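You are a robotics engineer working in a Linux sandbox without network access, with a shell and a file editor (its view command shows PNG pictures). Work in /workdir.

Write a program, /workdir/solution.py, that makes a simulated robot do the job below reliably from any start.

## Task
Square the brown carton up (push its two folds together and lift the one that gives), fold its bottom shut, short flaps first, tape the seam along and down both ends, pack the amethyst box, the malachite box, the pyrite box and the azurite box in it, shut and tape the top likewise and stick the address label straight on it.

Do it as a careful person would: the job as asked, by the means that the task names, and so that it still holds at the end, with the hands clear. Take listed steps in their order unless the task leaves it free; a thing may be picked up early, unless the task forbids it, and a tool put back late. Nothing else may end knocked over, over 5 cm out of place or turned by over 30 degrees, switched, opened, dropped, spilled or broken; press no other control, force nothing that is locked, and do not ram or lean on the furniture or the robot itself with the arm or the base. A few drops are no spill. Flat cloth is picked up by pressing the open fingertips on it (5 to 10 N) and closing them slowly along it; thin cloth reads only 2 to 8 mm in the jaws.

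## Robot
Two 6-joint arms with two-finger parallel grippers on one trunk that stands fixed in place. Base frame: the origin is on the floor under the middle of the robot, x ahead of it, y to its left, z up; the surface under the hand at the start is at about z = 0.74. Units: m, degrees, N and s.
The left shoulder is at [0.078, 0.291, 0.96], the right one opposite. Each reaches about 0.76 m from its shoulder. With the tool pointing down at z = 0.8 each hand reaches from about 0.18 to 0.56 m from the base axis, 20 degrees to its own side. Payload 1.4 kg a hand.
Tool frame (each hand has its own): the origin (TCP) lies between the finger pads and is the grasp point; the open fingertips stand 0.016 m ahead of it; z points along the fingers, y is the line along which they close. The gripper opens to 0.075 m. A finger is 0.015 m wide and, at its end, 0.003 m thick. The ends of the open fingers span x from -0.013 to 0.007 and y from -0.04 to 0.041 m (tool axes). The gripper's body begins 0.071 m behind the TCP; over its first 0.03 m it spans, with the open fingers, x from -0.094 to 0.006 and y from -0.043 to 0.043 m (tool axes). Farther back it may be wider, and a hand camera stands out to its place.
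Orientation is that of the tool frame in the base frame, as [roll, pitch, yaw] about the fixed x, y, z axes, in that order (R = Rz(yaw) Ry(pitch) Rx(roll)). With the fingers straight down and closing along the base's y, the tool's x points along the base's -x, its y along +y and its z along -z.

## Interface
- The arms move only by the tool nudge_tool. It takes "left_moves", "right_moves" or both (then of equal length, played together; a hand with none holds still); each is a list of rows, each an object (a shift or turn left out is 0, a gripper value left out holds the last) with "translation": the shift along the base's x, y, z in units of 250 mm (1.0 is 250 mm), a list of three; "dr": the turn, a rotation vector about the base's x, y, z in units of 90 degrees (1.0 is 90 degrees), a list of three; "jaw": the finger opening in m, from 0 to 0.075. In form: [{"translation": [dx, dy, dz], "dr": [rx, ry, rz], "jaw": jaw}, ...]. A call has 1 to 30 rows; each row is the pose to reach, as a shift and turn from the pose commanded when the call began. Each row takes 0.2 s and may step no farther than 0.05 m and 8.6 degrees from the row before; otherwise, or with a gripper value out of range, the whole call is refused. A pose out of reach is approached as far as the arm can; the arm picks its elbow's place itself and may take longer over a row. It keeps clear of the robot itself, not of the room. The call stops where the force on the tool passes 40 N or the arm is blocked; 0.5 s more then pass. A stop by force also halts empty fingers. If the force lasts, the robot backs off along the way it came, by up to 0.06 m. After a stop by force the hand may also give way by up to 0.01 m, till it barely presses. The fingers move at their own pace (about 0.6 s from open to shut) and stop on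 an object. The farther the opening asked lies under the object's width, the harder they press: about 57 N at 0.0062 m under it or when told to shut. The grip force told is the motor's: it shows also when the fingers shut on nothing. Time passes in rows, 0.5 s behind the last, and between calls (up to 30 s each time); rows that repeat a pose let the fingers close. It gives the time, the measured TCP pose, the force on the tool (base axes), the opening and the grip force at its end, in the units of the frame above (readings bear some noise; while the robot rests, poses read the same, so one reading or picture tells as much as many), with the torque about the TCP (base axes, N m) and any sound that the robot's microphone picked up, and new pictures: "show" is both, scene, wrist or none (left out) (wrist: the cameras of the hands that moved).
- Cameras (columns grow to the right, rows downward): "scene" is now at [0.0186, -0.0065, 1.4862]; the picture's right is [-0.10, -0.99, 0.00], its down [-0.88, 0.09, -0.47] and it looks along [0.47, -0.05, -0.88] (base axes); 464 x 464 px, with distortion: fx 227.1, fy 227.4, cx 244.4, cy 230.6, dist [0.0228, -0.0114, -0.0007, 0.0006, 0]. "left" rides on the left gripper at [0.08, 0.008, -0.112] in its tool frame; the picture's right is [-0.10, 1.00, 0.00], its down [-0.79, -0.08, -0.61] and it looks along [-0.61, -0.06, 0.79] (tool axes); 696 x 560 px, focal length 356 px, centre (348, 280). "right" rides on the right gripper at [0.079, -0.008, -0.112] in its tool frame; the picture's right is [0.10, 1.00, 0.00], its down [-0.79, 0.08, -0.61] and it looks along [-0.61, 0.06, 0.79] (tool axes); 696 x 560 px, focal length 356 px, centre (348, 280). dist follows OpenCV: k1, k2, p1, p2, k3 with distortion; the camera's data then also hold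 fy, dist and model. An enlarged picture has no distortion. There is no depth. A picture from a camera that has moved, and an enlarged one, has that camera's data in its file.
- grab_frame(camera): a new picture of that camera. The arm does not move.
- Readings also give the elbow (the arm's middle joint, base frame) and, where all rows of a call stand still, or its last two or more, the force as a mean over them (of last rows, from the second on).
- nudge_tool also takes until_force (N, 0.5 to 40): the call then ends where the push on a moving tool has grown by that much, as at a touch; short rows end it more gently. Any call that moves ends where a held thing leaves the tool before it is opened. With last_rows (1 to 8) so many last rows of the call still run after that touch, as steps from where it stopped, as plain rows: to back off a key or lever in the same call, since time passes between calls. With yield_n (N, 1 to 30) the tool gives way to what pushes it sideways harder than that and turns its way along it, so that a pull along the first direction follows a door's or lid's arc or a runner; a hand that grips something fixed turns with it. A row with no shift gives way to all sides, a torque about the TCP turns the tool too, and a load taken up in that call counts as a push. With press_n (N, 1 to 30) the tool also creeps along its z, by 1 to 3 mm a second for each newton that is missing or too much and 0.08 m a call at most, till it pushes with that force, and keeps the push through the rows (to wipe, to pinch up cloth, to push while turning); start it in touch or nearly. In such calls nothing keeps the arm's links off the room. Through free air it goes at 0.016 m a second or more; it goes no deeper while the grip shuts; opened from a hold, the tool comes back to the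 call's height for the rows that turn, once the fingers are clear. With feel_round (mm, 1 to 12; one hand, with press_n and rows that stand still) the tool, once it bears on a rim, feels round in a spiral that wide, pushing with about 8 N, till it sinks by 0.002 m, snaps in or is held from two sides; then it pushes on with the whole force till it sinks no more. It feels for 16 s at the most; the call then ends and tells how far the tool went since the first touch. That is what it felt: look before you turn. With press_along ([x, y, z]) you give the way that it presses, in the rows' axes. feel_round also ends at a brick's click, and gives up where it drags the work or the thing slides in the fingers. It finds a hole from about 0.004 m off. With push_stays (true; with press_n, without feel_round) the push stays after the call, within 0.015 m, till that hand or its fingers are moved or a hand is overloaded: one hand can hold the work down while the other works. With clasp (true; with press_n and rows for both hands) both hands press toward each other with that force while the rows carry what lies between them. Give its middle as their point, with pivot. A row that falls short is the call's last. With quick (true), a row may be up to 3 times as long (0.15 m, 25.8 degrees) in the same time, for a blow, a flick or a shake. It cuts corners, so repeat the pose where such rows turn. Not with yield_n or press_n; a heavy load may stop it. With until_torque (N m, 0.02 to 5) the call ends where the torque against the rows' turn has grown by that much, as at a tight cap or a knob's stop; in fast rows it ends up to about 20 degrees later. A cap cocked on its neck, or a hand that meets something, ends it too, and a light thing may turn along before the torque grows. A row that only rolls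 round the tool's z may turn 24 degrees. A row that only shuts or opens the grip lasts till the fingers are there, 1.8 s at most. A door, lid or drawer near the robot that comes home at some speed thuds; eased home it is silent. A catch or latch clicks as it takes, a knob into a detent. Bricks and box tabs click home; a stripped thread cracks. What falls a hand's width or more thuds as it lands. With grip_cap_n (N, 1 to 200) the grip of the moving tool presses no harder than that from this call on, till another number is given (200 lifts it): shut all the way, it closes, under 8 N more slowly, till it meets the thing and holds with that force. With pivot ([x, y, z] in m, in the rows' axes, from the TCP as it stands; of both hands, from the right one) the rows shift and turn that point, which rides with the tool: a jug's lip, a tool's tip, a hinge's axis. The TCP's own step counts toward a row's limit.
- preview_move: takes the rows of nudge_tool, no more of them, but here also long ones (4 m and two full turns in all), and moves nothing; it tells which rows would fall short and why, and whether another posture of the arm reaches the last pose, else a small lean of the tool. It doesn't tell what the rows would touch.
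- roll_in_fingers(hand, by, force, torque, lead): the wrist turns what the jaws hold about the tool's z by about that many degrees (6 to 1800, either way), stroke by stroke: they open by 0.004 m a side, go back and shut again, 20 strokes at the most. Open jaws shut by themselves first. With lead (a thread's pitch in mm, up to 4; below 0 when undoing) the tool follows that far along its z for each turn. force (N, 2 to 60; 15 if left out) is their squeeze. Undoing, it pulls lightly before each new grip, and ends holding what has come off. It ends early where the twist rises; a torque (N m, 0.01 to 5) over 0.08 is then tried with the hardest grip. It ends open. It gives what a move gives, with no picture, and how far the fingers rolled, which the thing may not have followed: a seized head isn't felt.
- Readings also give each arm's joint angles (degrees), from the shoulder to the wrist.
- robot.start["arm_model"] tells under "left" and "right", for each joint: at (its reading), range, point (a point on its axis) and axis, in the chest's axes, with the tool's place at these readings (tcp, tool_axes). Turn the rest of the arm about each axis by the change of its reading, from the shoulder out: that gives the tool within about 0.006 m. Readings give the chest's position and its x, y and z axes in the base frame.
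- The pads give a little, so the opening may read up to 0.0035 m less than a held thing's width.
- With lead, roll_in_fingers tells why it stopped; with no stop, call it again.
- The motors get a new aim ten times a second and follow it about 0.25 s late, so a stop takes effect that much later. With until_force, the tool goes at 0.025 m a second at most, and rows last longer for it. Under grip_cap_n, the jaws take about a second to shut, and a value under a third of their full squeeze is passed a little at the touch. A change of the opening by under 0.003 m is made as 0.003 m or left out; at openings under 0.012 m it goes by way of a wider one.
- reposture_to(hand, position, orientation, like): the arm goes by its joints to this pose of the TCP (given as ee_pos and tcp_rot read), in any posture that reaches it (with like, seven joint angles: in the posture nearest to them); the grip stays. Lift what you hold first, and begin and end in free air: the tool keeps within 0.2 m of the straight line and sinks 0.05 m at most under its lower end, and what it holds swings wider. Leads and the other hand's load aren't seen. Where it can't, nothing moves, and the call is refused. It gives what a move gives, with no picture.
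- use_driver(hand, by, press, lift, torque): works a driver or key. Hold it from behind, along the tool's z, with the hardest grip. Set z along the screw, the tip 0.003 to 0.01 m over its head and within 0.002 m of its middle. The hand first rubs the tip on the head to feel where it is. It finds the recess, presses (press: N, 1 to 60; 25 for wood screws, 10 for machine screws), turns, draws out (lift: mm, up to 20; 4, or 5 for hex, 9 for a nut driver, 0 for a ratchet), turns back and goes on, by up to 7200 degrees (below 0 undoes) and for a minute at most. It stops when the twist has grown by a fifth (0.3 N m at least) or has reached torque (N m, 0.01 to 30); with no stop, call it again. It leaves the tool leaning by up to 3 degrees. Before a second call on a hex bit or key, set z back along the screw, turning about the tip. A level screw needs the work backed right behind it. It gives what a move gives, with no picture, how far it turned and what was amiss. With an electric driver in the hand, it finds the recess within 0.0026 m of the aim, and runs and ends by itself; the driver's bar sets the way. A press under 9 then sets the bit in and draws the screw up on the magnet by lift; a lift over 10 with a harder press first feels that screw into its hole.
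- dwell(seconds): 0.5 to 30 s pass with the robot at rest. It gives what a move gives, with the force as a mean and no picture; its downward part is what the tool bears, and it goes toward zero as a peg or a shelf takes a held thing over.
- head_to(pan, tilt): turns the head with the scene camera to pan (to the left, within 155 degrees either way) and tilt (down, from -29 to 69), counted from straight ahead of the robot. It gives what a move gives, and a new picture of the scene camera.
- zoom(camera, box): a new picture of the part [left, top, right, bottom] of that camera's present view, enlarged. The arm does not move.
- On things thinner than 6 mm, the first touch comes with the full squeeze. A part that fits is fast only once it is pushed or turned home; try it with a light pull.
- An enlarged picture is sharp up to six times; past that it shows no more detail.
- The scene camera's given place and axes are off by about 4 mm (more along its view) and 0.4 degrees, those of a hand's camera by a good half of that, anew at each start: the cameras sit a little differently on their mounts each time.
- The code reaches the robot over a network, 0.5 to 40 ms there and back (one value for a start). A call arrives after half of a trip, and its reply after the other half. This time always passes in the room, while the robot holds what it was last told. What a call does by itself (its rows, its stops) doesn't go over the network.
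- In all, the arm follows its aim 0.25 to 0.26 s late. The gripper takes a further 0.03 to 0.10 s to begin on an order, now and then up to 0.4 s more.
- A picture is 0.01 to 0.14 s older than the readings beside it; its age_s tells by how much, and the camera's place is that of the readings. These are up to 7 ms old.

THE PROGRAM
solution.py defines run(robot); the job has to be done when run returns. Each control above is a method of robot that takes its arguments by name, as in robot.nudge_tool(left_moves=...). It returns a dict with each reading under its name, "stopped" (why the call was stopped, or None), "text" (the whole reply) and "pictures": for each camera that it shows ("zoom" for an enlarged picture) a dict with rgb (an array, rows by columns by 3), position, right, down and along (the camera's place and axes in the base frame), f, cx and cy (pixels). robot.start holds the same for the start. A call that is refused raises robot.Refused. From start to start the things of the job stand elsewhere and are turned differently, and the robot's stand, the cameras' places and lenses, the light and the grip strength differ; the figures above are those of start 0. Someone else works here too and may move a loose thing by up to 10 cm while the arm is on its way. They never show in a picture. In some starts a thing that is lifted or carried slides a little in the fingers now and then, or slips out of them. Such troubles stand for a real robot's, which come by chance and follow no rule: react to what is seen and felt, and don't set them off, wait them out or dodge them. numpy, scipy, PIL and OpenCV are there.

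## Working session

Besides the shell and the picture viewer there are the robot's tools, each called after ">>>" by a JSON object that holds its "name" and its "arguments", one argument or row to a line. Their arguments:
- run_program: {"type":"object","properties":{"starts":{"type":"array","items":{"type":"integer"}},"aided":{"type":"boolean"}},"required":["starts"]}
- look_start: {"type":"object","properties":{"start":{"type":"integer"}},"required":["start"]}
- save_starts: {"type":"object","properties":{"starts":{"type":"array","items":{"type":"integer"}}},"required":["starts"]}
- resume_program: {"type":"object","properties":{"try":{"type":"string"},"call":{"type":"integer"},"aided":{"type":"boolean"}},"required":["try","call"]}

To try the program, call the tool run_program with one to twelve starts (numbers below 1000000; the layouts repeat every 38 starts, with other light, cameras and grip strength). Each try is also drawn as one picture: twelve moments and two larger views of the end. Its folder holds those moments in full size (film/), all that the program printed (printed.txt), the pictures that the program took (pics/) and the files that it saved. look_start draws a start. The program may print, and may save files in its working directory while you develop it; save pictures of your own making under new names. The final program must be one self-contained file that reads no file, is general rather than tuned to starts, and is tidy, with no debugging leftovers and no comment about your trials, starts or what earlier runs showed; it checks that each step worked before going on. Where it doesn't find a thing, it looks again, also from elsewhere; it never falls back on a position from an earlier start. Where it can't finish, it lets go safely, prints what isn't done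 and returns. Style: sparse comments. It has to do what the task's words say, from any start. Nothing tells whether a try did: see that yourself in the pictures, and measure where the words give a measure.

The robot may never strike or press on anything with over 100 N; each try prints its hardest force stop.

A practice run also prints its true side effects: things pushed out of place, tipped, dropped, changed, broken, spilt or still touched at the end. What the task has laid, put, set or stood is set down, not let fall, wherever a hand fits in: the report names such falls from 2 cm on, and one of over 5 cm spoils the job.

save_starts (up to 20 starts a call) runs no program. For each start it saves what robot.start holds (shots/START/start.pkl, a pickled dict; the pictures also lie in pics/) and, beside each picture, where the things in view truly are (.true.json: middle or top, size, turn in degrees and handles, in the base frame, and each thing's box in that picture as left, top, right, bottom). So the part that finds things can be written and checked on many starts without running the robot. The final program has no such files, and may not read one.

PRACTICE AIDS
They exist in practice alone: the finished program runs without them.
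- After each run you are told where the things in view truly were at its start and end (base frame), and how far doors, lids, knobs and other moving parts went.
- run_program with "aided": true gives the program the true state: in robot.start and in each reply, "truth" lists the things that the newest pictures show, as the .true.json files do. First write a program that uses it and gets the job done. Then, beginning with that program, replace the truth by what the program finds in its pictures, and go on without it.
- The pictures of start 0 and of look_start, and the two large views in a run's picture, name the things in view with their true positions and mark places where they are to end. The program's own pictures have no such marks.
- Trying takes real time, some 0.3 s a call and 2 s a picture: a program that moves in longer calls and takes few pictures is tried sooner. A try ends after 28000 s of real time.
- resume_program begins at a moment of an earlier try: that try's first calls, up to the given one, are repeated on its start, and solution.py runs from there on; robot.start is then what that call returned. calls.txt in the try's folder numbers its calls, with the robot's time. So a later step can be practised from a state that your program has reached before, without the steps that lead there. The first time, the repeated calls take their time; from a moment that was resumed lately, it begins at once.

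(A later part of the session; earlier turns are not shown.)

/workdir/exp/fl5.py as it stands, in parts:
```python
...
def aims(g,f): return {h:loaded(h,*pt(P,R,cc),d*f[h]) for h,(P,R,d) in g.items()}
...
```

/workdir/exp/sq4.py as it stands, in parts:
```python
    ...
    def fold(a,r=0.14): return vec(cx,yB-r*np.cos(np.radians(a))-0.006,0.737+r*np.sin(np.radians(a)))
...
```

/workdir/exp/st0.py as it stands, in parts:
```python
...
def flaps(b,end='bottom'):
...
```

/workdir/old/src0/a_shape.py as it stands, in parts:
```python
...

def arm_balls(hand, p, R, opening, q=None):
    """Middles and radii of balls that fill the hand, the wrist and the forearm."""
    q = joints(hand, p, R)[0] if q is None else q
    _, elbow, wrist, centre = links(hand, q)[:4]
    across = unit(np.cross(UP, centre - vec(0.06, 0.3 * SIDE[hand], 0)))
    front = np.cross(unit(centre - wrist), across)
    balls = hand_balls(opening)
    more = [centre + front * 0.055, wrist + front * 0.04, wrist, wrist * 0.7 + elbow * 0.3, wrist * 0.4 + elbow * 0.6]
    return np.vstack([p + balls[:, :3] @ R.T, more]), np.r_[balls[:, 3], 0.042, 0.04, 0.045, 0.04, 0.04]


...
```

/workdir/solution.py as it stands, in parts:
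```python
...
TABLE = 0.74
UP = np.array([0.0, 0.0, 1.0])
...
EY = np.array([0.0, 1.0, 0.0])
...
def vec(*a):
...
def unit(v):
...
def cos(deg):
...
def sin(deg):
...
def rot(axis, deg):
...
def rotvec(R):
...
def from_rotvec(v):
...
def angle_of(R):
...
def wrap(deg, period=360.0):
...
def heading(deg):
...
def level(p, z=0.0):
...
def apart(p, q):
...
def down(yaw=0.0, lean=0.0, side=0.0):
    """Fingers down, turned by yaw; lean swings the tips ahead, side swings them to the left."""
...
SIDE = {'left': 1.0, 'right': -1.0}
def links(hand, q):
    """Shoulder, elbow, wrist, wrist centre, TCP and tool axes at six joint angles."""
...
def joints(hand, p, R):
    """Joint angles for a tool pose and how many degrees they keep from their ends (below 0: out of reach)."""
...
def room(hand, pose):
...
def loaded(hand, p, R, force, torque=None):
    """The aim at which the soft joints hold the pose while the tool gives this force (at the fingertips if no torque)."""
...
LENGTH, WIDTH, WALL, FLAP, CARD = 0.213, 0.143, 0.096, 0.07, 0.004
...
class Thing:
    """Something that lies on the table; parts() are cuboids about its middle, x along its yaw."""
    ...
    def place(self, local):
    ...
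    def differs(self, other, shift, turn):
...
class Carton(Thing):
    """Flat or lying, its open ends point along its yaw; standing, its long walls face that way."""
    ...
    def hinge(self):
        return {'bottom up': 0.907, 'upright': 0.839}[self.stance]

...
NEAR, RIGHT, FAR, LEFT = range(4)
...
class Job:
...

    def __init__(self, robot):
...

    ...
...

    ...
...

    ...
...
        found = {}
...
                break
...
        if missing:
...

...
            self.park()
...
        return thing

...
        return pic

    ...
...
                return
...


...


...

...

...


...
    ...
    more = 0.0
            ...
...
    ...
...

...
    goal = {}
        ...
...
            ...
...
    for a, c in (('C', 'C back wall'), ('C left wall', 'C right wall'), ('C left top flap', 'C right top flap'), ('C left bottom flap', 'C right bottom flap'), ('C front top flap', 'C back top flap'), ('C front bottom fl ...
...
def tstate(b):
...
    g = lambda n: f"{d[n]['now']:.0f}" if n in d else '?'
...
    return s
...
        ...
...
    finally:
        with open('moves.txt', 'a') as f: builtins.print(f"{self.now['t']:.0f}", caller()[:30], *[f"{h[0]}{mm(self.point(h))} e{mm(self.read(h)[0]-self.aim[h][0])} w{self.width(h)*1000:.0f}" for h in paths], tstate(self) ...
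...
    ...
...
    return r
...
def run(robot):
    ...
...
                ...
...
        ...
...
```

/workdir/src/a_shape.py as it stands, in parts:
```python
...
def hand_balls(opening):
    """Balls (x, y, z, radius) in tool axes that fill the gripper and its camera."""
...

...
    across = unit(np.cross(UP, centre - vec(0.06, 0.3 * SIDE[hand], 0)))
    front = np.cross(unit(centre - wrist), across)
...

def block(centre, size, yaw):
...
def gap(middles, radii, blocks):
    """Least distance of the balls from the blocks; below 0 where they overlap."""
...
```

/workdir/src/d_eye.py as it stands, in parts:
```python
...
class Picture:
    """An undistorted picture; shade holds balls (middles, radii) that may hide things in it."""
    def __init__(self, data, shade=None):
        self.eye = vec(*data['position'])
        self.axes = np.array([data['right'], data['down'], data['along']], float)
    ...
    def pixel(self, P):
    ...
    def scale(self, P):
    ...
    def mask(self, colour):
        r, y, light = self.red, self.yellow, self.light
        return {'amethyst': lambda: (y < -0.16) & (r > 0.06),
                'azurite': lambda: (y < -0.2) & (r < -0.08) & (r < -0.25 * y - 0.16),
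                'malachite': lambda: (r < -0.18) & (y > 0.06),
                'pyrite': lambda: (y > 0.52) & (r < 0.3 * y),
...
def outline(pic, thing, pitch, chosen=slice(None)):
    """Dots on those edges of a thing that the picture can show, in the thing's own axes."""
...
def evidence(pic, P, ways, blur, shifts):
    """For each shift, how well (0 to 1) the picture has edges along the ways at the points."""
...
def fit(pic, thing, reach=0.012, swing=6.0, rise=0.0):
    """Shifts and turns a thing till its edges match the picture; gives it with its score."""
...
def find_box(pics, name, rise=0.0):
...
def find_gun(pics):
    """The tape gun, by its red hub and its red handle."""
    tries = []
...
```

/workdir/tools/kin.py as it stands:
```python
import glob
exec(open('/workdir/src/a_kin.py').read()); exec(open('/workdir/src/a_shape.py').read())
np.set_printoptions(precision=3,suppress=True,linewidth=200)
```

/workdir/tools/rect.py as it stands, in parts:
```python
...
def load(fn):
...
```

View /tmp/m.png

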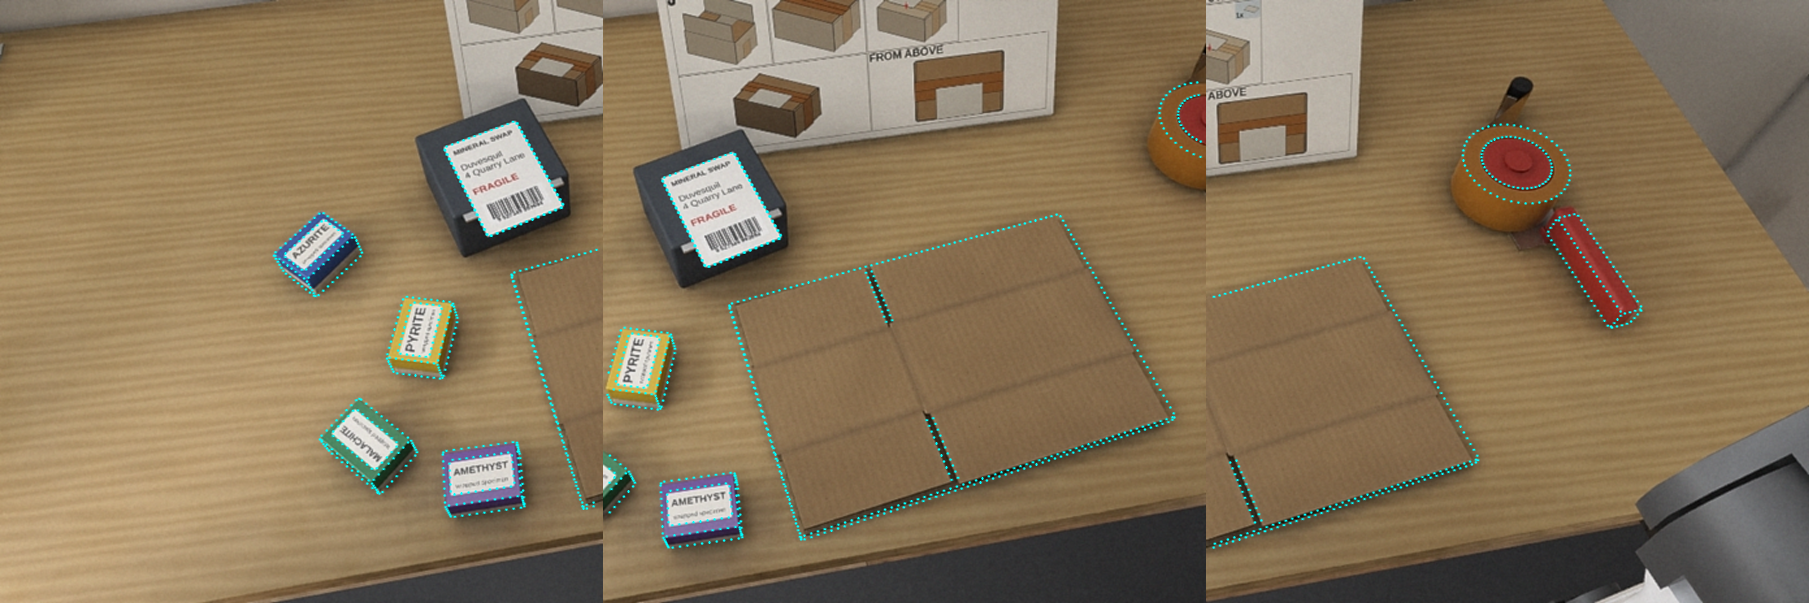

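```bash
cd /workdir && python3 - <<'EOF'
s=open('src/a_shape.py').read()
s=s.replace('''def arm_balls(hand, p, R, opening, q=None):
    """Middles and radii of balls that fill the hand, the wrist and the forearm."""
    q = joints(hand, p, R)[0] if q is None else q
    _, elbow, wrist, centre = links(hand, q)[:4]''','''def arm_balls(hand, p, R, opening, load=()):
    """Middles and radii of balls that fill the hand with its load, the wrist and the forearm."""
    _, elbow, wrist, centre = links(hand, joints(hand, p, R)[0])[:4]''')
s=s.replace("    balls = hand_balls(opening)\n","    balls = np.vstack([hand_balls(opening), *load])\n")
s=s.replace('''    more = [centre + front * 0.055, wrist + front * 0.04, wrist, wrist * 0.7 + elbow * 0.3, wrist * 0.4 + elbow * 0.6]
    return np.vstack([p + balls[:, :3] @ R.T, more]), np.r_[balls[:, 3], 0.042, 0.04, 0.045, 0.04, 0.04]''','''    more = [centre + front * 0.055, wrist + front * 0.04] + [wrist + (elbow - wrist) * t for t in np.linspace(0, 1, 7)]
    return np.vstack([p + balls[:, :3] @ R.T, more]), np.r_[balls[:, 3], [0.043] * len(more)]''')
open('src/a_shape.py','w').write(s)
EOF
cat > src/b_bot.py <<'EOF'


# ------------------------------------------------------------------ motion

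HANDS = ('left', 'right')
TIP = vec(-0.003, 0, 0.014)
PARK = vec(-60, -15, 125, 62, 90, -30)
TABLE_TOP = block((0.6, 0, TABLE - 0.05), (1.0, 2.0, 0.1), 0)


class Trouble(Exception):
    pass


def blend(a, b, t):
    return a[0] + (b[0] - a[0]) * t, from_rotvec(rotvec(b[1] @ a[1].T) * t) @ a[1]


def raised(pose, height):
    return (pose[0] + UP * height, *pose[1:])


def joint_path(hand, a, b, count):
    qa, qb = joints(hand, a[0], a[1])[0], joints(hand, b[0], b[1])[0]
    return [links(hand, qa + (qb - qa) * (i + 1) / count)[4:] for i in range(count)]


class Bot:
    """Absolute moves on top of nudge_tool.

    A pose is (position, axes, opening or None) as the arm reads it; a goal is a pose for each hand that moves.
    Places are given as the head's camera sees them; offset leads from those to each arm's readings.
    """

    def __init__(self, robot):
        self.robot = robot
        self.now = dict(robot.start)
        self.aim = {h: self.read(h) for h in HANDS}
        self.offset = {h: np.zeros(3) for h in HANDS}
        self.load = {h: () for h in HANDS}

    def note(self, reply):
        self.now.update(reply)
        return reply

    def read(self, hand):
        R = Rotation.from_euler('xyz', self.now[hand + '_tcp_rot'], degrees=True).as_matrix()
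        return vec(*self.now[hand + '_ee_pos']), R

    def width(self, hand):
        return self.now[hand + '_width']

    def point(self, hand, at=TIP):
        p, R = self.read(hand)
        return p + R @ at - self.offset[hand]

    def pose(self, hand, P, R, jaw=None, at=TIP, force=None, torque=None):
        """The aim that puts the tool's point `at` on P, pushing with this force."""
        p = P + self.offset[hand] - R @ at
        return (p, R, jaw) if force is None else (*loaded(hand, p, R, force, torque), jaw)

    def shifted(self, hand, by, jaw=None):
        return self.aim[hand][0] + by, self.aim[hand][1], jaw

    def balls(self, hand, pose):
        opening = pose[2] if len(pose) > 2 and pose[2] is not None else self.width(hand)
        return arm_balls(hand, pose[0] - self.offset[hand], pose[1], opening, self.load[hand])

    def play(self, paths, **options):
        """Runs equally long lists of poses, one row for each."""
        for i in range(0, len(next(iter(paths.values()))), 30):
            moves = {}
            for h, path in paths.items():
                p0, R0 = self.aim[h]
                moves[h + '_moves'] = [
                    {'translation': ((p - p0) / 0.25).tolist(), 'dr': (rotvec(R @ R0.T) / (np.pi / 2)).tolist(),
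                     **({} if jaw is None else {'jaw': float(jaw)})} for p, R, jaw in path[i:i + 30]]
            try:
                reply = self.note(self.robot.nudge_tool(**moves, **options))
            except self.robot.Refused as refusal:
                raise Trouble(f'a move was refused: {refusal}')
            why = reply['stopped'] or next((k for k in reply if 'out of reach' in k), None)
            for h, path in paths.items():
                self.aim[h] = self.read(h) if why else path[i:i + 30][-1][:2]
            if why:
                raise Trouble(f'a move ended early: {why}')

    def go(self, *goals, step=0.025, turn=6.0, hold=0, **options):
        """Straight lines through the goals."""
        paths = {h: [] for goal in goals for h in goal}
        last = {h: (*self.aim[h], None) for h in paths}
        for goal in goals:
            goal = {**last, **goal}
            n = max(max(np.linalg.norm(g[0] - last[h][0]) / step, angle_of(g[1] @ last[h][1].T) / turn) for h, g in goal.items())
            n = max(1, int(np.ceil(n - 1e-6)))
            for h, g in goal.items():
                paths[h] += [(*blend(last[h], g, (i + 1) / n), g[2]) for i in range(n)]
            last = goal
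        self.play({h: path + path[-1:] * hold for h, path in paths.items()}, **options)

    def grip(self, hand, opening, rows=4, **options):
        self.play({hand: [(*self.aim[hand], opening)] * rows}, **options)
        return self.width(hand)

    def wait(self, seconds):
        self.note(self.robot.dwell(seconds=seconds))

    def settle(self, *hands):
        """In free air: takes up what the hands rest off their aims."""
        goal = {h: (*self.aim[h], None) for h in hands if np.linalg.norm(self.read(h)[0] - self.aim[h][0]) > 0.0025
                or angle_of(self.read(h)[1] @ self.aim[h][1].T) > 1.5}
        for h in goal:
            self.aim[h] = self.read(h)
        if goal:
            self.go(goal)

    def route(self, hand, goal, blocks):
        """Waypoints to a pose that keep the arm clear of the blocks."""
        start = (*self.aim[hand], None)
        wide = max(self.width(hand), goal[2] or 0)

        def clear(pose):
            return gap(*self.balls(hand, (pose[0], pose[1], wide)), blocks)

        def lifted(pose, height):
            shoulder = vec(0.06, 0.3 * SIDE[hand], pose[0][2])
            for inward in (0, 0.03, 0.06, 0.1):
                higher = (pose[0] + UP * height + unit(shoulder - pose[0]) * inward, pose[1], None)
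                if room(hand, higher) > 3:
                    return [higher]
            return []

        need, best = min(0.025, clear(start), clear(goal)) - 0.003, None
        for a, b in ((0, 0), (0.05, 0), (0, 0.05), (0.05, 0.05), (0.1, 0.05), (0.05, 0.1), (0.1, 0.1), (0.16, 0.16), (0.22, 0.22)):
            way = (lifted(start, a) if a else []) + (lifted(goal, b) if b else []) + [goal]
            least = min(clear(p) for u, v in zip([start] + way, way) for p in joint_path(hand, u, v, 10))
            if least >= need:
                return way
            if best is None or least > best[0]:
                best = least, way
        return best[1]

    def travel(self, goal, blocks, pace=0.04):
        """Goes to a goal by the joints, which never leaves the arms' reach."""
        paths = {}
        for h, pose in goal.items():
            last, paths[h] = self.aim[h], []
            for way in self.route(h, pose, blocks + [TABLE_TOP]):
                for count in range(1, 100):
                    leg = joint_path(h, last, way, count)
                    if all(np.linalg.norm(u[0] - v[0]) < pace and angle_of(u[1] @ v[1].T) < pace * 205
                           for u, v in zip([last] + leg, leg)):
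                        break
                paths[h] += [(*p, way[2]) for p in leg]
                last = way
        count = max(map(len, paths.values()))
        self.play({h: path + path[-1:] * (count - len(path)) for h, path in paths.items()})
EOF
cat > src/e_job.py <<'EOF'


# --------------------------------------------------------------------- job

BOXES = ('amethyst', 'malachite', 'pyrite', 'azurite')
HEAD = (-10, 58)


class Job:
    """What is known of the things, and the ways to look at them."""

    def __init__(self, robot):
        self.robot, self.bot = robot, Bot(robot)
        self.camera = self.carton = self.label = self.gun = self.gun_home = self.spot = None
        self.boxes, self.packed = {}, []
        self.front_is_near = True
        self.table_from = 0.0

    def blocks(self, *but):
        things = [self.carton, self.label, self.gun, *self.boxes.values()]
        return [k for thing in things if thing is not None and thing not in but for k in thing.blocks()]

    def travel(self, goal, *but, pace=0.04):
        self.bot.travel(goal, self.blocks(*but), pace)

    def park(self, *hands):
        self.travel({h: (*links(h, PARK)[4:], None) for h in hands or HANDS})

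    def turn_head(self, pan, tilt):
        self.camera = Picture(self.bot.note(self.robot.head_to(pan=pan, tilt=tilt))['pictures']['scene'])

    def shade(self, *hands):
        balls = [self.bot.balls(h, self.bot.read(h)) for h in hands]
        return np.vstack([m for m, _ in balls]), np.concatenate([r for _, r in balls]) + 0.005

    def look(self, P, span):
        """An enlarged picture by the head's camera of so many metres round a point."""
        half = int(np.clip(self.camera.scale(P) * span / 2, 39, 230))
        u, v = (int(np.clip(c, half, 464 - half)) for c in self.camera.pixel(P))
        reply = self.bot.note(self.robot.zoom(camera='scene', box=[u - half, v - half, u + half, v + half]))
        return Picture(reply['pictures']['zoom'], self.shade(*HANDS))

    def look_from(self, hand):
        data = dict(self.bot.note(self.robot.grab_frame(camera=hand))['pictures'][hand])
        data['position'] = vec(*data['position']) - self.bot.offset[hand]
        fingers = hand_balls(self.bot.width(hand))[7:]
        p, R = self.bot.read(hand)
        return Picture(data, (p - self.bot.offset[hand] + fingers[:, :3] @ R.T, fingers[:, 3]))

    def search(self, finders):
        """Runs each finder on views of the table till it has its thing; then from other poses of the head."""
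        found = {}
        for head in (HEAD, (15, 52), (-35, 52)):
            if head != HEAD:
                self.turn_head(*head)
            views = ((0.46, 0.22), (0.45, -0.15), (0.47, -0.5)) if head == HEAD else ((0.3, 0.35), (0.6, 0.2), (0.6, -0.3), (0.3, -0.3))
            pics = [self.look((x, y, TABLE), 0.6) for x, y in views]
            for name, finder in finders.items():
                found[name] = found.get(name) or finder(pics)
            if all(found.values()):
                break
        if head != HEAD:
            self.turn_head(*HEAD)
        missing = [name for name, thing in found.items() if thing is None]
        if missing:
            raise Trouble('not found: ' + ', '.join(missing))
        return found

    def find(self, name, finder, last, span):
        """Looks for a thing where it was, then with the arms out of the way, then all over the table."""
        thing = finder([self.look(level(last.centre, 0.77), span)])
        if thing is None:
            self.park()
            thing = finder([self.look(level(last.centre, 0.77), span + 0.2)]) or self.search({name: finder})[name]
        return thing

    def see_carton(self, *hands, wide=False, **state):
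        """Finds the opened carton again, and from the same picture where these hands truly are."""
        guess = replace(self.carton, **state)
        pic = self.look(level(guess.centre, 0.85), 0.55 if wide else 0.42)
        carton = find_carton(pic, guess, wide)
        if carton is None and not wide:
            return self.see_carton(*hands, wide=True, **state)
        if carton is None:
            raise Trouble('the carton is not as expected')
        self.carton = carton
        self.see_hands(pic, *hands)
        return pic

    def see_hands(self, pic, *hands):
        pass

    def hover(self, goal, height):
        """Brings the hands over a goal that depends on the carton, and looks till both agree."""
        for _ in range(3):
            before = self.carton
            self.travel({h: raised(pose, height) for h, pose in goal().items()})
            self.bot.settle(*goal())
            self.see_carton(*goal())
            if not before.differs(self.carton, 0.02, 10):
                return
        raise Trouble('the carton does not stay put')


def survey(job):
    job.bot.travel({h: (*links(h, PARK)[4:], None) for h in HANDS}, [block((0.55, 0, TABLE), (0.7, 1.4, 0.2), 0)])
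    job.turn_head(*HEAD)
    found = job.search({'carton': find_flat, 'label': find_label, 'tape gun': find_gun,
                        **{name: lambda pics, name=name: find_box(pics, name) for name in BOXES}})
    job.label, job.gun, job.gun_home = found['label'], found['tape gun'], found['tape gun']
    job.boxes = {name: found[name] for name in BOXES}
    job.carton = job.find('carton', find_flat, found['carton'], 0.6)
    # What lies on the table tells how near its front edge comes at least.
    job.table_from = min(c[0] - np.abs(R[0]) @ half for c, half, R in job.blocks(job.label))
    job.spot = work_spot(job)


def distance(P, thing):
    return gap(level(P, TABLE + 0.006)[None], 0, [(c, half + UP, R) for c, half, R in thing.blocks()])


def work_spot(job):
    """Where the carton can stand and turn, within reach of both arms and with few boxes in the way."""
    def cost(P):
        return (sum(distance(P, box) < 0.15 for box in job.boxes.values()) + 5 * abs(P[0] - 0.37) + 2 * abs(P[1] + 0.07)
                + 100 * max(0, apart(P, (0.06, 0.3)) - 0.52) + 300 * max(0, job.table_from + 0.06 - P[0])
                + 300 * max(0, 0.16 - distance(P, job.label)) + 100 * max(0, 0.15 - distance(P, job.gun)))
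    return min((vec(x, y, 0) for x in np.arange(0.34, 0.475, 0.01) for y in np.arange(-0.17, 0.005, 0.01)), key=cost)
EOF
cat >> src/d_eye.py <<'EOF'


def fit_flaps(pic, carton, which=(NEAR, FAR, RIGHT, LEFT)):
    """Finds the angles of the upper flaps, one after the other."""
    for k in which:
        def score(angle):
            trial = replace(carton, flaps=carton.flaps[:k] + (angle,) + carton.flaps[k + 1:])
            points, ways = outline(pic, trial, 0.008, slice(3 * k + 1, 3 * k + 2))
            if len(points) < 5:
                return 0
            match = evidence(pic, trial.place(points), ways @ rot(UP, trial.yaw).T, 0.001, np.zeros((1, 3)))[0]
            return (match - 0.2) * np.sqrt(len(points))
        angle = max(np.arange(-12, 93 if k in (NEAR, FAR) else 118, 2.0), key=score)
        carton = replace(carton, flaps=carton.flaps[:k] + (angle,) + carton.flaps[k + 1:])
    return carton


def find_carton(pic, guess, wide):
    carton, score = fit(pic, guess, 0.11 if wide else 0.025, 45 if wide else 12)
    return replace(carton, yaw=wrap(carton.yaw, 180)) if score > 0.3 else None
EOF
cat > src/f_open.py <<'EOF'


# ------------------------------------------------------ opening the carton

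HOOK_JAW = 0.07


class Folds:
    """How the hands take the flat carton: a fingertip at the fold that stays, a hooked finger at the other."""

    def __init__(self, bot, carton, along, lean):
        self.bot, self.along, self.lean = bot, along, lean
        self.stay, self.lift = ('right', 'left') if carton.turned else ('left', 'right')
        self.side = SIDE[self.stay]
        self.yaw, self.across = carton.yaw, carton.right * self.side
        self.foot = carton.place((along, 0, TABLE)) - self.across * 0.175
        self.at = {self.stay: vec(-0.003, -0.003 * self.side, 0.016), self.lift: vec(-0.003, -HOOK_JAW / 2 * self.side, 0.016)}
        self.floor = {self.stay: 0.0, self.lift: 0.008}

    def points(self, angle, out=0.0):
        hook = self.foot + self.across * (0.21 + 0.14 * cos(angle) + out) + UP * 0.14 * sin(angle)
        return {self.stay: self.foot - self.across * out + UP * self.floor[self.stay], self.lift: hook + UP * self.floor[self.lift]}

    def goal(self, angle, force=0.0, out=0.0, up=0.0, bear=0.0):
        P = self.points(angle, out)
        push = unit(P[self.stay] - P[self.lift]) * force
        return {self.stay: self.bot.pose(self.stay, P[self.stay] + UP * up, down(self.yaw, self.lean, -36 * self.side), 0,
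                                         self.at[self.stay], self.across * force - UP * bear),
                self.lift: self.bot.pose(self.lift, P[self.lift] + UP * up, down(self.yaw, self.lean, 16 * self.side), HOOK_JAW,
                                         self.at[self.lift], push)}

    def lag(self, angle):
        P = self.points(angle)
        return (np.linalg.norm(self.bot.point(self.lift, self.at[self.lift]) - self.bot.point(self.stay, self.at[self.stay]))
                - np.linalg.norm(P[self.lift] - P[self.stay]))

    def clearance(self, blocks):
        return min(gap(*self.bot.balls(h, pose), blocks) for h, pose in self.goal(0, out=0.012).items())


def plan_folds(job, *but):
    blocks = job.blocks(job.carton, *but)

    def merit(folds):
        reach = min(room(h, pose) for angle, force, up in ((0, 0, 0.05), (10, 16, 0), (90, 4, 0))
                    for h, pose in folds.goal(angle, force, up=up).items())
        return min(folds.clearance(blocks), 0.012) * 2000 + 3 * min(reach, 12) - abs(folds.along) * 100 - folds.lean * 0.2
    return max((Folds(job.bot, job.carton, along, lean) for along in np.arange(-0.04, 0.041, 0.01) for lean in (0, 10, 20)), key=merit)


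def place_for_tube(job, tube_now):
    """The nearest the lying carton can be slid to the work spot, with room to lean it over."""
    blocks, side = job.blocks(job.carton), -1 if tube_now.turned else 1
    ideal = job.spot + vec(0.03 * side, -0.04, 0)
    rim = np.array([(x, y * side, z, r) for x in np.linspace(-0.118, 0.118, 9)
                    for y, z, r in ((-0.135, 0.76, 0.012), (-0.1, 0.75, 0.0), (0.11, 0.75, 0.0), (0.145, 0.78, 0.0), (0.18, 0.812, 0.0))]
                   + [(x, y, 0.75, 0.0) for x in (-0.118, 0.118) for y in np.linspace(-0.1, 0.1, 7)])

    def cost(trial):
        half = replace(trial, centre=(trial.centre + tube_now.centre) / 2, yaw=(trial.yaw + tube_now.yaw) / 2)
        free = min(gap(trial.place(rim[:, :3]), rim[:, 3], blocks), gap(half.place(rim[rim[:, 2] < 0.755, :3]), 0, blocks) + 0.008)
        return (apart(trial.centre, ideal) + abs(trial.yaw) * 0.002 + 20 * max(0, 0.015 - free)
                + 10 * max(0, job.table_from + 0.09 - trial.centre[0]) + 0.2 * apart(trial.centre, tube_now.centre))
    return min((replace(tube_now, centre=tube_now.centre + vec(x, y, 0), yaw=tube_now.yaw * k)
                for x in np.arange(-0.08, 0.081, 0.02) for y in np.arange(-0.12, 0.141, 0.02) for k in (1, 0.5, 0)), key=cost)


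def push_open(job):
    bot = job.bot
    for _ in range(3):
        before, folds = job.carton, plan_folds(job)
        job.travel(folds.goal(0, out=0.012, up=0.05))
        bot.settle(*HANDS)
        pic = job.look(level(before.centre, 0.76), 0.52)
        job.see_hands(pic, *HANDS)
        job.carton, score = fit(pic, before, 0.02, 6)
        if score > 0.42:
            break
        job.park()
        job.carton = job.find('carton', find_flat, before, 0.6)
    folds = Folds(bot, job.carton, folds.along, folds.lean)
    stay, lift = folds.stay, folds.lift

    # The fingertips feel for the table; the hook then stands just under the fold.
    folds.floor = {h: 0.0 for h in HANDS}
    bot.go(folds.goal(0, out=0.012, up=0.015))
    bot.go(folds.goal(0, out=0.012, up=-0.012), step=0.007)
    folds.floor = {h: bot.point(h, folds.at[h])[2] - TABLE + (0.008 if h == lift else 0) for h in HANDS}
    for _ in range(3):
        miss = folds.points(0)[lift][2] - bot.point(lift, folds.at[lift])[2]
        if abs(miss) > 0.0007:
            bot.go({lift: bot.shifted(lift, UP * miss * 0.9)})
    folds.floor[lift] += np.clip(bot.aim[lift][0][2] - folds.goal(0)[lift][0][2], -0.004, 0.004)
    bot.go(*[folds.goal(0, force, bear=3) for force in (0, 4, 8, 12)], step=0.012, turn=4)
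    more = 0.0
    for angle, force in ((8, 13), (20, 17), (30, 14), (45, 10), (60, 7), (75, 5), (92, 3)):
        for _ in range(3):
            bot.go(folds.goal(angle, force + more, bear=2), step=0.012, turn=4)
            lag = folds.lag(angle)
            if lag < -0.05:
                raise Trouble('a finger slipped off its fold')
            if lag < 0.008:
                break
            more = min(more + 150 * lag, 10)
        more *= 0.7
    if lag > 0.025:
        raise Trouble('the carton did not open')

    foot = bot.point(stay, folds.at[stay])
    lying = Carton(level(foot + folds.across * 0.107 - heading(folds.yaw) * folds.along), folds.yaw, 'lying', before.turned)
    job.carton = lying
    there, goals = place_for_tube(job, lying), []
    folds.floor[stay] += 0.005
    for t in np.linspace(0, 1, 6):
        job.carton = replace(lying, centre=lying.centre + (there.centre - lying.centre) * t, yaw=lying.yaw + (there.yaw - lying.yaw) * t)
        folds.yaw, folds.across = job.carton.yaw, job.carton.right * folds.side
        folds.foot = job.carton.place((folds.along, 0, TABLE)) - folds.across * 0.107
        goals.append(folds.goal(92, 3.5))
    bot.go(*goals, step=0.012, turn=3)

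    # The hook's other finger bears on the top and leans the carton past square, so that it springs back to square.
    at = folds.at[lift] * vec(1, -1, 1)
    start = level(bot.point(lift, at), 0.888)
    bot.go({lift: lean_pose(bot, lift, start, 90, job.carton.yaw, folds.lean, at, 8)}, step=0.01)
    away = bot.pose(stay, folds.foot - folds.across * 0.012, down(folds.yaw, folds.lean, -36 * folds.side), 0, folds.at[stay])
    bot.go({stay: away}, {stay: (away[0] + UP * 0.05 - folds.across * 0.01, away[1], 0)})
    job.park(stay)
    lean_over(job, lift, start, folds.lean, at)


def lean_pose(bot, hand, start, angle, yaw, lean, at, force):
    over = heading(yaw + 90) * -SIDE[hand]
    return bot.pose(hand, start - over * 0.14 * cos(angle) + UP * 0.14 * (sin(angle) - 1), down(yaw, lean, -8 * SIDE[hand]), None, at,
                    -UP * force + over * force * 0.2 * (angle < 125))


def lean_over(job, hand, start, lean, at):
    bot, yaw = job.bot, job.carton.yaw
    bot.go(*[{hand: lean_pose(bot, hand, start, a, yaw, lean, at, 8)} for a in (105, 120, 132, 142)], step=0.012)
    bot.wait(10)
    bot.go(*[{hand: lean_pose(bot, hand, start + UP * up, a, yaw, lean, at, force)}
             for a, up, force in ((125, 0, 3), (110, 0.002, 0), (95, 0.004, 0), (85, 0.008, 0), (80, 0.05, 0))], step=0.012)


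def square_up(job):
    if job.carton.stance == 'flat':
        push_open(job)
    job.park()
    job.see_carton()


def clasp(bot, P, yaw, pitch, force=0.0, out=0.0, bear=0.0):
    """Closed fingertips on both end walls, in line through P; pitch turns the hands about that line."""
    goal = {}
    for h in HANDS:
        inward = heading(yaw - 90) * SIDE[h]
        goal[h] = bot.pose(h, P - inward * (LENGTH / 2 + 0.0025 + out), down(yaw, 0, 0) @ rot(EY, pitch) @ down() @ down(0, 0, -35 * SIDE[h]) if False else
                           rot(UP, yaw) @ rot(EY, pitch) @ down(0, 0, -35 * SIDE[h]), 0,
                           vec(-0.003, -0.003 * SIDE[h], 0.015), inward * force + UP * bear)
    return goal


def take_by_ends(job, point, pitch, force):
    """Clasps the carton at a point that is given in its own axes; gives that point."""
    def goal(**how):
        return clasp(job.bot, job.carton.place(point), job.carton.yaw, pitch, **how)
    job.hover(lambda: goal(out=0.025), 0.04)
    job.bot.go(goal(out=0.02))
    job.bot.settle(*HANDS)
    job.bot.go(goal(), goal(force=force), step=0.008)
    return job.carton.place(point)


def let_go(job, P, yaw, pitch):
    job.bot.go(clasp(job.bot, P, yaw, pitch), clasp(job.bot, P, yaw, pitch, out=0.025), step=0.01)
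    job.bot.go(clasp(job.bot, P + UP * 0.03, yaw, pitch, out=0.05))


def stand_up(job):
    """Lifts the lying carton near its bottom end, so that it swings to hang bottom up, and sets it down."""
    bot, sign = job.bot, -1 if job.carton.turned else 1
    first, last = (-35, -5)[::sign]
    P = take_by_ends(job, (-0.033 * sign, -0.0715 * cos(job.carton.shear) * sign, 0.8135), first, 4.5)
    yaw, spot = job.carton.yaw, job.spot
    bot.go(clasp(bot, P + vec(0.02 * sign, 0, 0.06), yaw, first, 4.5, bear=0.35),
           clasp(bot, P + vec(0.03 * sign, 0, 0.11), yaw, first + 10 * sign, 4.5, bear=0.35),
           clasp(bot, level(spot, 0.922), 0, last, 4.5, bear=0.35), step=0.012, turn=4, hold=5)
    bot.go(clasp(bot, level(spot, 0.888), 0, last, 4.5), step=0.006)
    job.front_is_near = sign > 0
    job.carton = Carton(spot, 0, 'bottom up')
    let_go(job, level(spot, 0.888), 0, last)
    job.see_carton()


def turn_upright(job):
    """Lifts the carton under its middle, so that it swings over, and sets it on its taped bottom."""
    bot, spot = job.bot, job.spot
    P = take_by_ends(job, (-0.012, 0, 0.816), -40, 5.5)
    yaw = job.carton.yaw
    bot.go(clasp(bot, P + UP * 0.1, yaw, -40, 5.5, bear=0.35), clasp(bot, level(spot, 0.9), 0, -25, 5.5, bear=0.35),
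           clasp(bot, level(spot, 0.88), 0, -5, 5.5, bear=0.35), step=0.012, turn=4, hold=4)
    bot.go(clasp(bot, level(spot, 0.828), 0, -5, 5.5), step=0.006)
    job.front_is_near = not job.front_is_near
    job.carton = Carton(spot, 0, 'upright')
    let_go(job, level(spot, 0.828), 0, -5)
    job.see_carton()


def straighten(job):
    """Slides the standing carton back to the work spot where it has drifted."""
    for _ in range(2):
        if not job.carton.differs(Thing(job.spot, 0), 0.018, 7):
            return
        z = job.carton.hinge - 0.03
        take_by_ends(job, (0, 0, z), -15, 3.5)
        job.bot.go(clasp(job.bot, level(job.spot, z), 0, -15, 3.5), step=0.01, turn=3)
        job.carton = replace(job.carton, centre=job.spot, yaw=0)
        let_go(job, level(job.spot, z), 0, -15)
        job.see_carton()


def cheeks(bot, M, yaw, force=0.0, out=0.0):
    """Closed fingertips on both long walls, for any yaw from 0 to -180."""
    def through(*values):
        return np.interp(-yaw, (0, 90, 180), values)
    more = max(0, M[0] - 0.39) * 250
    axes = {'left': down(through(0, -10, 0), through(33, 18, 25 + more), through(-33, -35, -47)),
            'right': down(0, through(5 + more, 10, 33), 33)}
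    return {h: bot.pose(h, M - heading(yaw) * SIDE[h] * (WIDTH / 2 + 0.008 + out) - UP * 0.018, axes[h], 0,
                        force=heading(yaw) * SIDE[h] * force) for h in HANDS}


def turn_round(job):
    """Turns the shut carton end for end."""
    bot = job.bot
    job.hover(lambda: cheeks(bot, job.carton.at(), job.carton.yaw, out=0.025), 0.045)
    M, yaw = job.carton.at(), job.carton.yaw
    there = level(job.spot, M[2])
    bot.go(cheeks(bot, M, yaw, out=0.025))
    bot.settle(*HANDS)
    bot.go(cheeks(bot, M, yaw), cheeks(bot, M, yaw, 3), step=0.012)
    bot.go(*[cheeks(bot, M + (there - M) * t, yaw + (-190 - yaw) * t, 3) for t in np.linspace(0, 1, 30)[1:]], turn=7)
    free = cheeks(bot, there, -190, out=0.02)
    bot.go(free, {h: raised(pose, 0.045) for h, pose in free.items()}, step=0.015)
    job.front_is_near = not job.front_is_near
    job.carton = replace(job.carton, centre=job.spot, yaw=10)
    job.park()
    job.see_carton(wide=True)
    straighten(job)
EOF
sed -i 's/down(yaw, 0, 0) @ rot(EY, pitch) @ down() @ down(0, 0, -35 \* SIDE\[h\]) if False else$//; s/(LENGTH \/ 2 + 0.0025 + out), $/(LENGTH \/ 2 + 0.0025 + out),/' src/f_open.py
cat > src/g_flaps.py <<'EOF'


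# ------------------------------------------------------------------- flaps

def short_flaps(bot, carton, angle, force):
    """The inner fingertip of each open hand on its short flap."""
    goal, reach = {}, np.interp(angle, (30, 80), (0.056, 0.046))
    for h in HANDS:
        s = SIDE[h]
        inward = carton.right * s
        way, push = inward * sin(angle) + UP * cos(angle), inward * cos(angle) - UP * sin(angle)
        R = down(carton.yaw, 14, -s * np.interp(angle, (30, 110), (24, 4)))
        goal[h] = bot.pose(h, carton.at(-s * LENGTH / 2, -0.022, -0.004) + way * reach - push * 0.006, R, 0.075,
                           vec(-0.003, -s * 0.039, 0.013), push * force)
    return goal


def fold_short_flaps(job):
    """Folds both in and nips each to its wall for a while, which sets the crease so far that they stay down."""
    bot = job.bot
    job.hover(lambda: short_flaps(bot, job.carton, -25, 0), 0.03)
    carton = job.carton

    def nip(depth, jaw, force):
        return {h: bot.pose(h, carton.at(-SIDE[h] * 0.102, -0.022, -depth), down(carton.yaw, 14, -4 * SIDE[h]), jaw, force=-UP * force)
                for h in HANDS}
    bot.go(short_flaps(bot, carton, -20, 0))
    bot.settle(*HANDS)
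    bot.go(*[short_flaps(bot, carton, a, f) for a, f in ((-5, 0), (5, 2), (20, 3.5), (40, 4), (60, 4.5), (80, 4.5), (100, 4), (125, 4))], step=0.01)
    for jaw in (0.055, 0.03, 0.014):
        bot.go(nip(0.036, jaw, 2), hold=2, grip_cap_n=12)
    bot.wait(12)
    bot.go(nip(0.03, 0.075, 1), hold=3)
    bot.go(*[short_flaps(bot, carton, a, 0) for a in (110, 90, 70)], step=0.008)
    bot.go({h: bot.shifted(h, UP * 0.06) for h in HANDS})
    job.carton = replace(carton, flaps=(0, 98, 0, 98))


def long_flaps(carton, angle):
    """For each hand the place of its fingertip, its axes and the way that it pushes: left the near flap, right the far one."""
    reach, thick = np.interp(angle, (50, 90), (0.057, 0.05)), np.interp(angle, (0, 90), (0.010, 0.006))
    more = max(0, carton.centre[0] - 0.39) * 250
    touch = {}
    for h, lean in (('left', 12), ('right', 10 + more)):
        s = SIDE[h]
        inward = carton.ahead * s
        way, push = inward * sin(angle) + UP * cos(angle), inward * cos(angle) - UP * sin(angle)
        hinge = carton.at(-s * np.interp(angle, (50, 85), (0, 0.012)), -s * WIDTH / 2)
        touch[h] = hinge + way * reach - push * thick, down(carton.yaw, lean, -33 * s), push
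    return touch


def fold_long_flaps(job):
    bot = job.bot
    force = {h: 0.0 for h in HANDS}

    def goal(angle, share=1.0):
        return {h: bot.pose(h, P, R, 0, force=push * force[h] * share) for h, (P, R, push) in long_flaps(job.carton, angle).items()}
    job.hover(lambda: goal(-22), 0.04)
    bot.go(goal(-20))
    bot.settle(*HANDS)
    for angle, least in ((-5, 0), (3, 2), (12, 4), (24, 5), (36, 5), (48, 5), (60, 5), (75, 5), (90, 5)):
        force = {h: max(force[h], least) for h in HANDS}
        for _ in range(3):
            bot.go(goal(angle), step=0.012)
            lag = {h: (P - bot.point(h)) @ push for h, (P, _, push) in long_flaps(job.carton, angle).items()}
            if angle > 0:
                force = {h: np.clip(force[h] + 100 * lag[h], 0, 11) for h in HANDS}
            if max(lag.values()) < 0.008:
                break
        if max(lag.values()) > 0.024:
            bot.go(goal(0, 0.3), goal(-20, 0), step=0.01)
            raise Trouble('the long flaps catch on the short ones')
    bot.wait(12)
    bot.go(goal(80, 0.7), goal(65, 0.3), goal(50, 0), goal(30, 0), step=0.008)
    bot.go({h: bot.shifted(h, UP * 0.04) for h in HANDS})
    job.carton = replace(job.carton, flaps=(54, 98, 54, 98))


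def fold_shut(job):
    fold_short_flaps(job)
    job.see_carton()
    straighten(job)
    fold_long_flaps(job)
    job.park()
    job.see_carton()
    straighten(job)
EOF
cat > src/z_run.py <<'EOF'


STEPS = (survey, square_up, stand_up, fold_shut)


def run(robot):
    job = Job(robot)
    for step in STEPS:
        step(job)
EOF
cat > src/zz_dev.py <<'EOF'


import pickle, glob, builtins, traceback, os
np.set_printoptions(precision=3, suppress=True, linewidth=200)
def log(*a):
    with open('log.txt', 'a') as f: builtins.print(*a, file=f)
print = log
KNOWN = {}
def truth(b):
    d = {t['name'].replace('brown carton', 'C'): t for t in b.now.get('truth') or []}; KNOWN.update(d); return d
def tcarton(d):
    for a, c in (('C', 'C back wall'), ('C left wall', 'C right wall'), ('C left top flap', 'C right top flap'), ('C left bottom flap', 'C right bottom flap'), ('C front top flap', 'C back top flap'), ('C front bottom flap', 'C back bottom flap')):
        if a in d and c in d: k = 'pivot' if 'flap' in a else 'centre'; return (vec(*d[a][k]) + vec(*d[c][k])) / 2
def tstate(b):
    d = truth(b); m = tcarton(d); s = '' if m is None else 'C' + mm(m)
    if 'C' in d: s += f" y{d['C']['yaw']:.0f} t{d['C']['tilt']}"
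    g = lambda n: f"{d[n]['now']:.0f}" if n in d else '?'
    s += ' W' + g('C left wall')
    for e in ('bottom', 'top'): s += f' {e[0].upper()}' + '/'.join(g(f'C {w} {e} flap') for w in ('left', 'right', 'front', 'back'))
    return s
def mm(v): return '[' + ' '.join(f'{x*1000:.0f}' for x in v) + ']'
def caller():
    return '<'.join(f.name for f in traceback.extract_stack()[::-1] if f.name[0] not in '<_' and f.name not in ('caller', 'go', 'play', 'run', 'look', 'attempt'))[:48]
_play = Bot.play
def _p(self, paths, **o):
    for h, path in paths.items():
        w = min(path, key=lambda p: room(h, p))
        if room(h, w) < 1.5: log('   !! reach', caller(), h, round(room(h, w)), np.round(joints(h, w[0], w[1])[0]))
    try: _play(self, paths, **o)
    finally:
        with open('moves.txt', 'a') as f: builtins.print(f"{self.now['t']:.0f}", caller()[:30], *[f"{h[0]}{mm(self.point(h))} e{mm(self.read(h)[0]-self.aim[h][0])} w{self.width(h)*1000:.0f}" for h in paths], tstate(self), self.now.pop('sound', ''), file=f)
Bot.play = _p
_Pic = Picture.__init__
def _pi(self, data, shade=None): _Pic(self, data, shade); self.data = data
Picture.__init__ = _pi
SHOTS = []
def _keep(job, pic, kind):
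    os.makedirs('looks', exist_ok=True); b = job.bot
    n = f"looks/{b.now['t']:07.1f}_{len(SHOTS):03d}.pkl"; SHOTS.append(n)
    pickle.dump(dict(data=pic.data, shade=pic.shade, who=caller(), kind=kind, now={k: v for k, v in b.now.items() if k not in ('pictures', 'text')},
                     offset={h: v.copy() for h, v in b.offset.items()}, things=freeze(dict(carton=job.carton, gun=job.gun, label=job.label, **job.boxes))), open(n, 'wb'))
    return pic
def freeze(o):
    if isinstance(o, Thing): return ('THING', type(o).__name__, dict(o.__dict__))
    if isinstance(o, Picture): return ('PIC', o.data)
    if isinstance(o, dict): return {k: freeze(v) for k, v in o.items()}
    return o
def thaw(o):
    if isinstance(o, tuple) and len(o) and isinstance(o[0], str) and o[0] == 'THING': return globals()[o[1]](**o[2])
    if isinstance(o, tuple) and len(o) and isinstance(o[0], str) and o[0] == 'PIC': return Picture(o[1])
    if isinstance(o, dict): return {k: thaw(v) for k, v in o.items()}
    return o
_look, _lookf, _see = Job.look, Job.look_from, Job.see_carton
Job.look = lambda self, *a: _keep(self, _look(self, *a), 'scene')
Job.look_from = lambda self, h: _keep(self, _lookf(self, h), h)
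_fc = find_carton
def find_carton(pic, guess, wide):
    r = _fc(pic, guess, wide); b = JOB.bot; m = tcarton(truth(b))
    e = '' if r is None or m is None else mm((r.centre + (r.right * 0.0715 * cos(r.shear) if r.stance == 'lying' else 0) + KNOWN.get('cam', 0) - m)[:2])
    sc = fit(pic, r or guess, 0.001, 0.5)[1]
    log(f"  {b.now['t']:.0f} see {caller()[12:]}", r and f'{mm(r.centre[:2])} y{r.yaw:.0f}', f'sc{sc:.2f} err{e}', tstate(b))
    return r
def _key(b): return (round(b.now['t'], 1), *b.now['left_ee_pos'], *b.now['right_ee_pos'])
def run(robot):
    global JOB
    job = JOB = Job(robot); b = job.bot; first = 0
    if b.now['t'] > 1:
        for fn in sorted(glob.glob('/workdir/runs/*/ck_*.pkl'))[::-1]:
            ck = pickle.load(open(fn, 'rb'))
            if abs(ck['key'][0] - b.now['t']) < 0.35 and np.allclose(ck['key'][1:], _key(b)[1:], atol=0.0012):
                job.__dict__.update(thaw(ck['job'])); b.__dict__.update(ck['bot']); KNOWN.update(ck['known']); first = ck['i']; log('resumed', fn); break
        else: log('NO CHECKPOINT'); return
    for i, step in enumerate(STEPS):
        if i < first: continue
        pickle.dump(dict(key=_key(b), i=i, known=KNOWN, job=freeze({k: v for k, v in job.__dict__.items() if k not in ('robot', 'bot')}),
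                         bot={k: v for k, v in b.__dict__.items() if k not in ('robot', 'now')}), open(f'ck_{i:02d}.pkl', 'wb'))
        if i >= LAST: break
        log(f"== {i} {step.__name__} t={b.now['t']}")
        try: DO(job, step)
        except Exception as e:
            log('FAILED', repr(e) if isinstance(e, Trouble) else traceback.format_exc()[-900:]); log(tstate(b)); job.look((0.42, -0.1, 0.8), 0.8); return
        if i == 0 and b.now.get('truth'):
            d = truth(b); es = [vec(*d[n + ' box']['centre']) - k.centre for n, k in job.boxes.items() if n + ' box' in d]
            KNOWN['cam'] = level(np.mean(es, axis=0)) if es else np.zeros(3)
            if CHEAT:
                for h in HANDS: b.offset[h] = KNOWN['cam'].copy()
            log('  cam', mm(KNOWN['cam'][:2]), 'flat', mm(job.carton.centre[:2]), round(job.carton.yaw), job.carton.turned, 'spot', mm(job.spot[:2]), 'edge', round(job.table_from, 2), 'gun', mm(job.gun.centre[:2]), round(job.gun.yaw))
    log('end', b.now['t'], tstate(b))
DO = lambda job, step: step(job)
LAST = 99; CHEAT = True
EOF
rm src/y_dbg.py; cat > tools/build.py <<'EOF'
#!/usr/bin/env python3
# build.py            final program;   build.py dev [python lines...]   with the dev hooks
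import sys,glob
parts=[f for f in sorted(glob.glob('/workdir/src/*.py')) if len(sys.argv)>1 or 'zz_' not in f]
s=''.join(open(f).read() for f in parts)+''.join(a+'\n' for a in sys.argv[2:])
compile(s,'solution.py','exec')
open('/workdir/solution.py','w').write(s)
print('built',len(s.splitlines()),'lines')
EOF
cat > tools/logs.sh <<'EOF'
#!/bin/bash
# logs.sh [run number] : logs of the newest run (env W width, G grep -v pattern)
cd /workdir/runs; n=${1:-$(ls | tail -1 | cut -d_ -f1)}
for d in ${n}_*; do echo "##### $d"; grep -v "${G:-^XXX}" $d/log.txt | cut -c1-${W:-150}; tail -5 $d/printed.txt 2>/dev/null | grep -v '^$' | cut -c1-200; done
EOF
cat > tools/ck.py <<'EOF'
#!/usr/bin/env python3
# ck.py RUN : call numbers at which the steps begin
import sys,re
d='/workdir/runs/'+sys.argv[1]; calls=[(int(l.split()[0]),float(l.split()[1])) for l in open(d+'/calls.txt') if l[:1].isdigit()]
out=[]
for l in open(d+'/log.txt'):
    m=re.match(r'== (\d+) (\w+) t=([\d.]+)',l)
    if m and float(m[3])>0: t=float(m[3]); out.append(f"{m[1]} {m[2]}:{max((c for c in calls if abs(c[1]-t)<=min(abs(k[1]-t) for k in calls)+1e-6),key=lambda c:c[0])[0]}")
print(' | '.join(out),'| last',calls[-1])
EOF
chmod +x tools/*.sh tools/ck.py; tools/build.py dev && python3 -c "
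exec(open('/workdir/solution.py').read())"; grep -n "rot(EY, pitch)" -B1 -A1 src/f_open.py
```

```text
built 1273 lines
157-        goal[h] = bot.pose(h, P - inward * (LENGTH / 2 + 0.0025 + out),
158:                           rot(UP, yaw) @ rot(EY, pitch) @ down(0, 0, -35 * SIDE[h]), 0,
159-                           vec(-0.003, -0.003 * SIDE[h], 0.015), inward * force + UP * bear)
```

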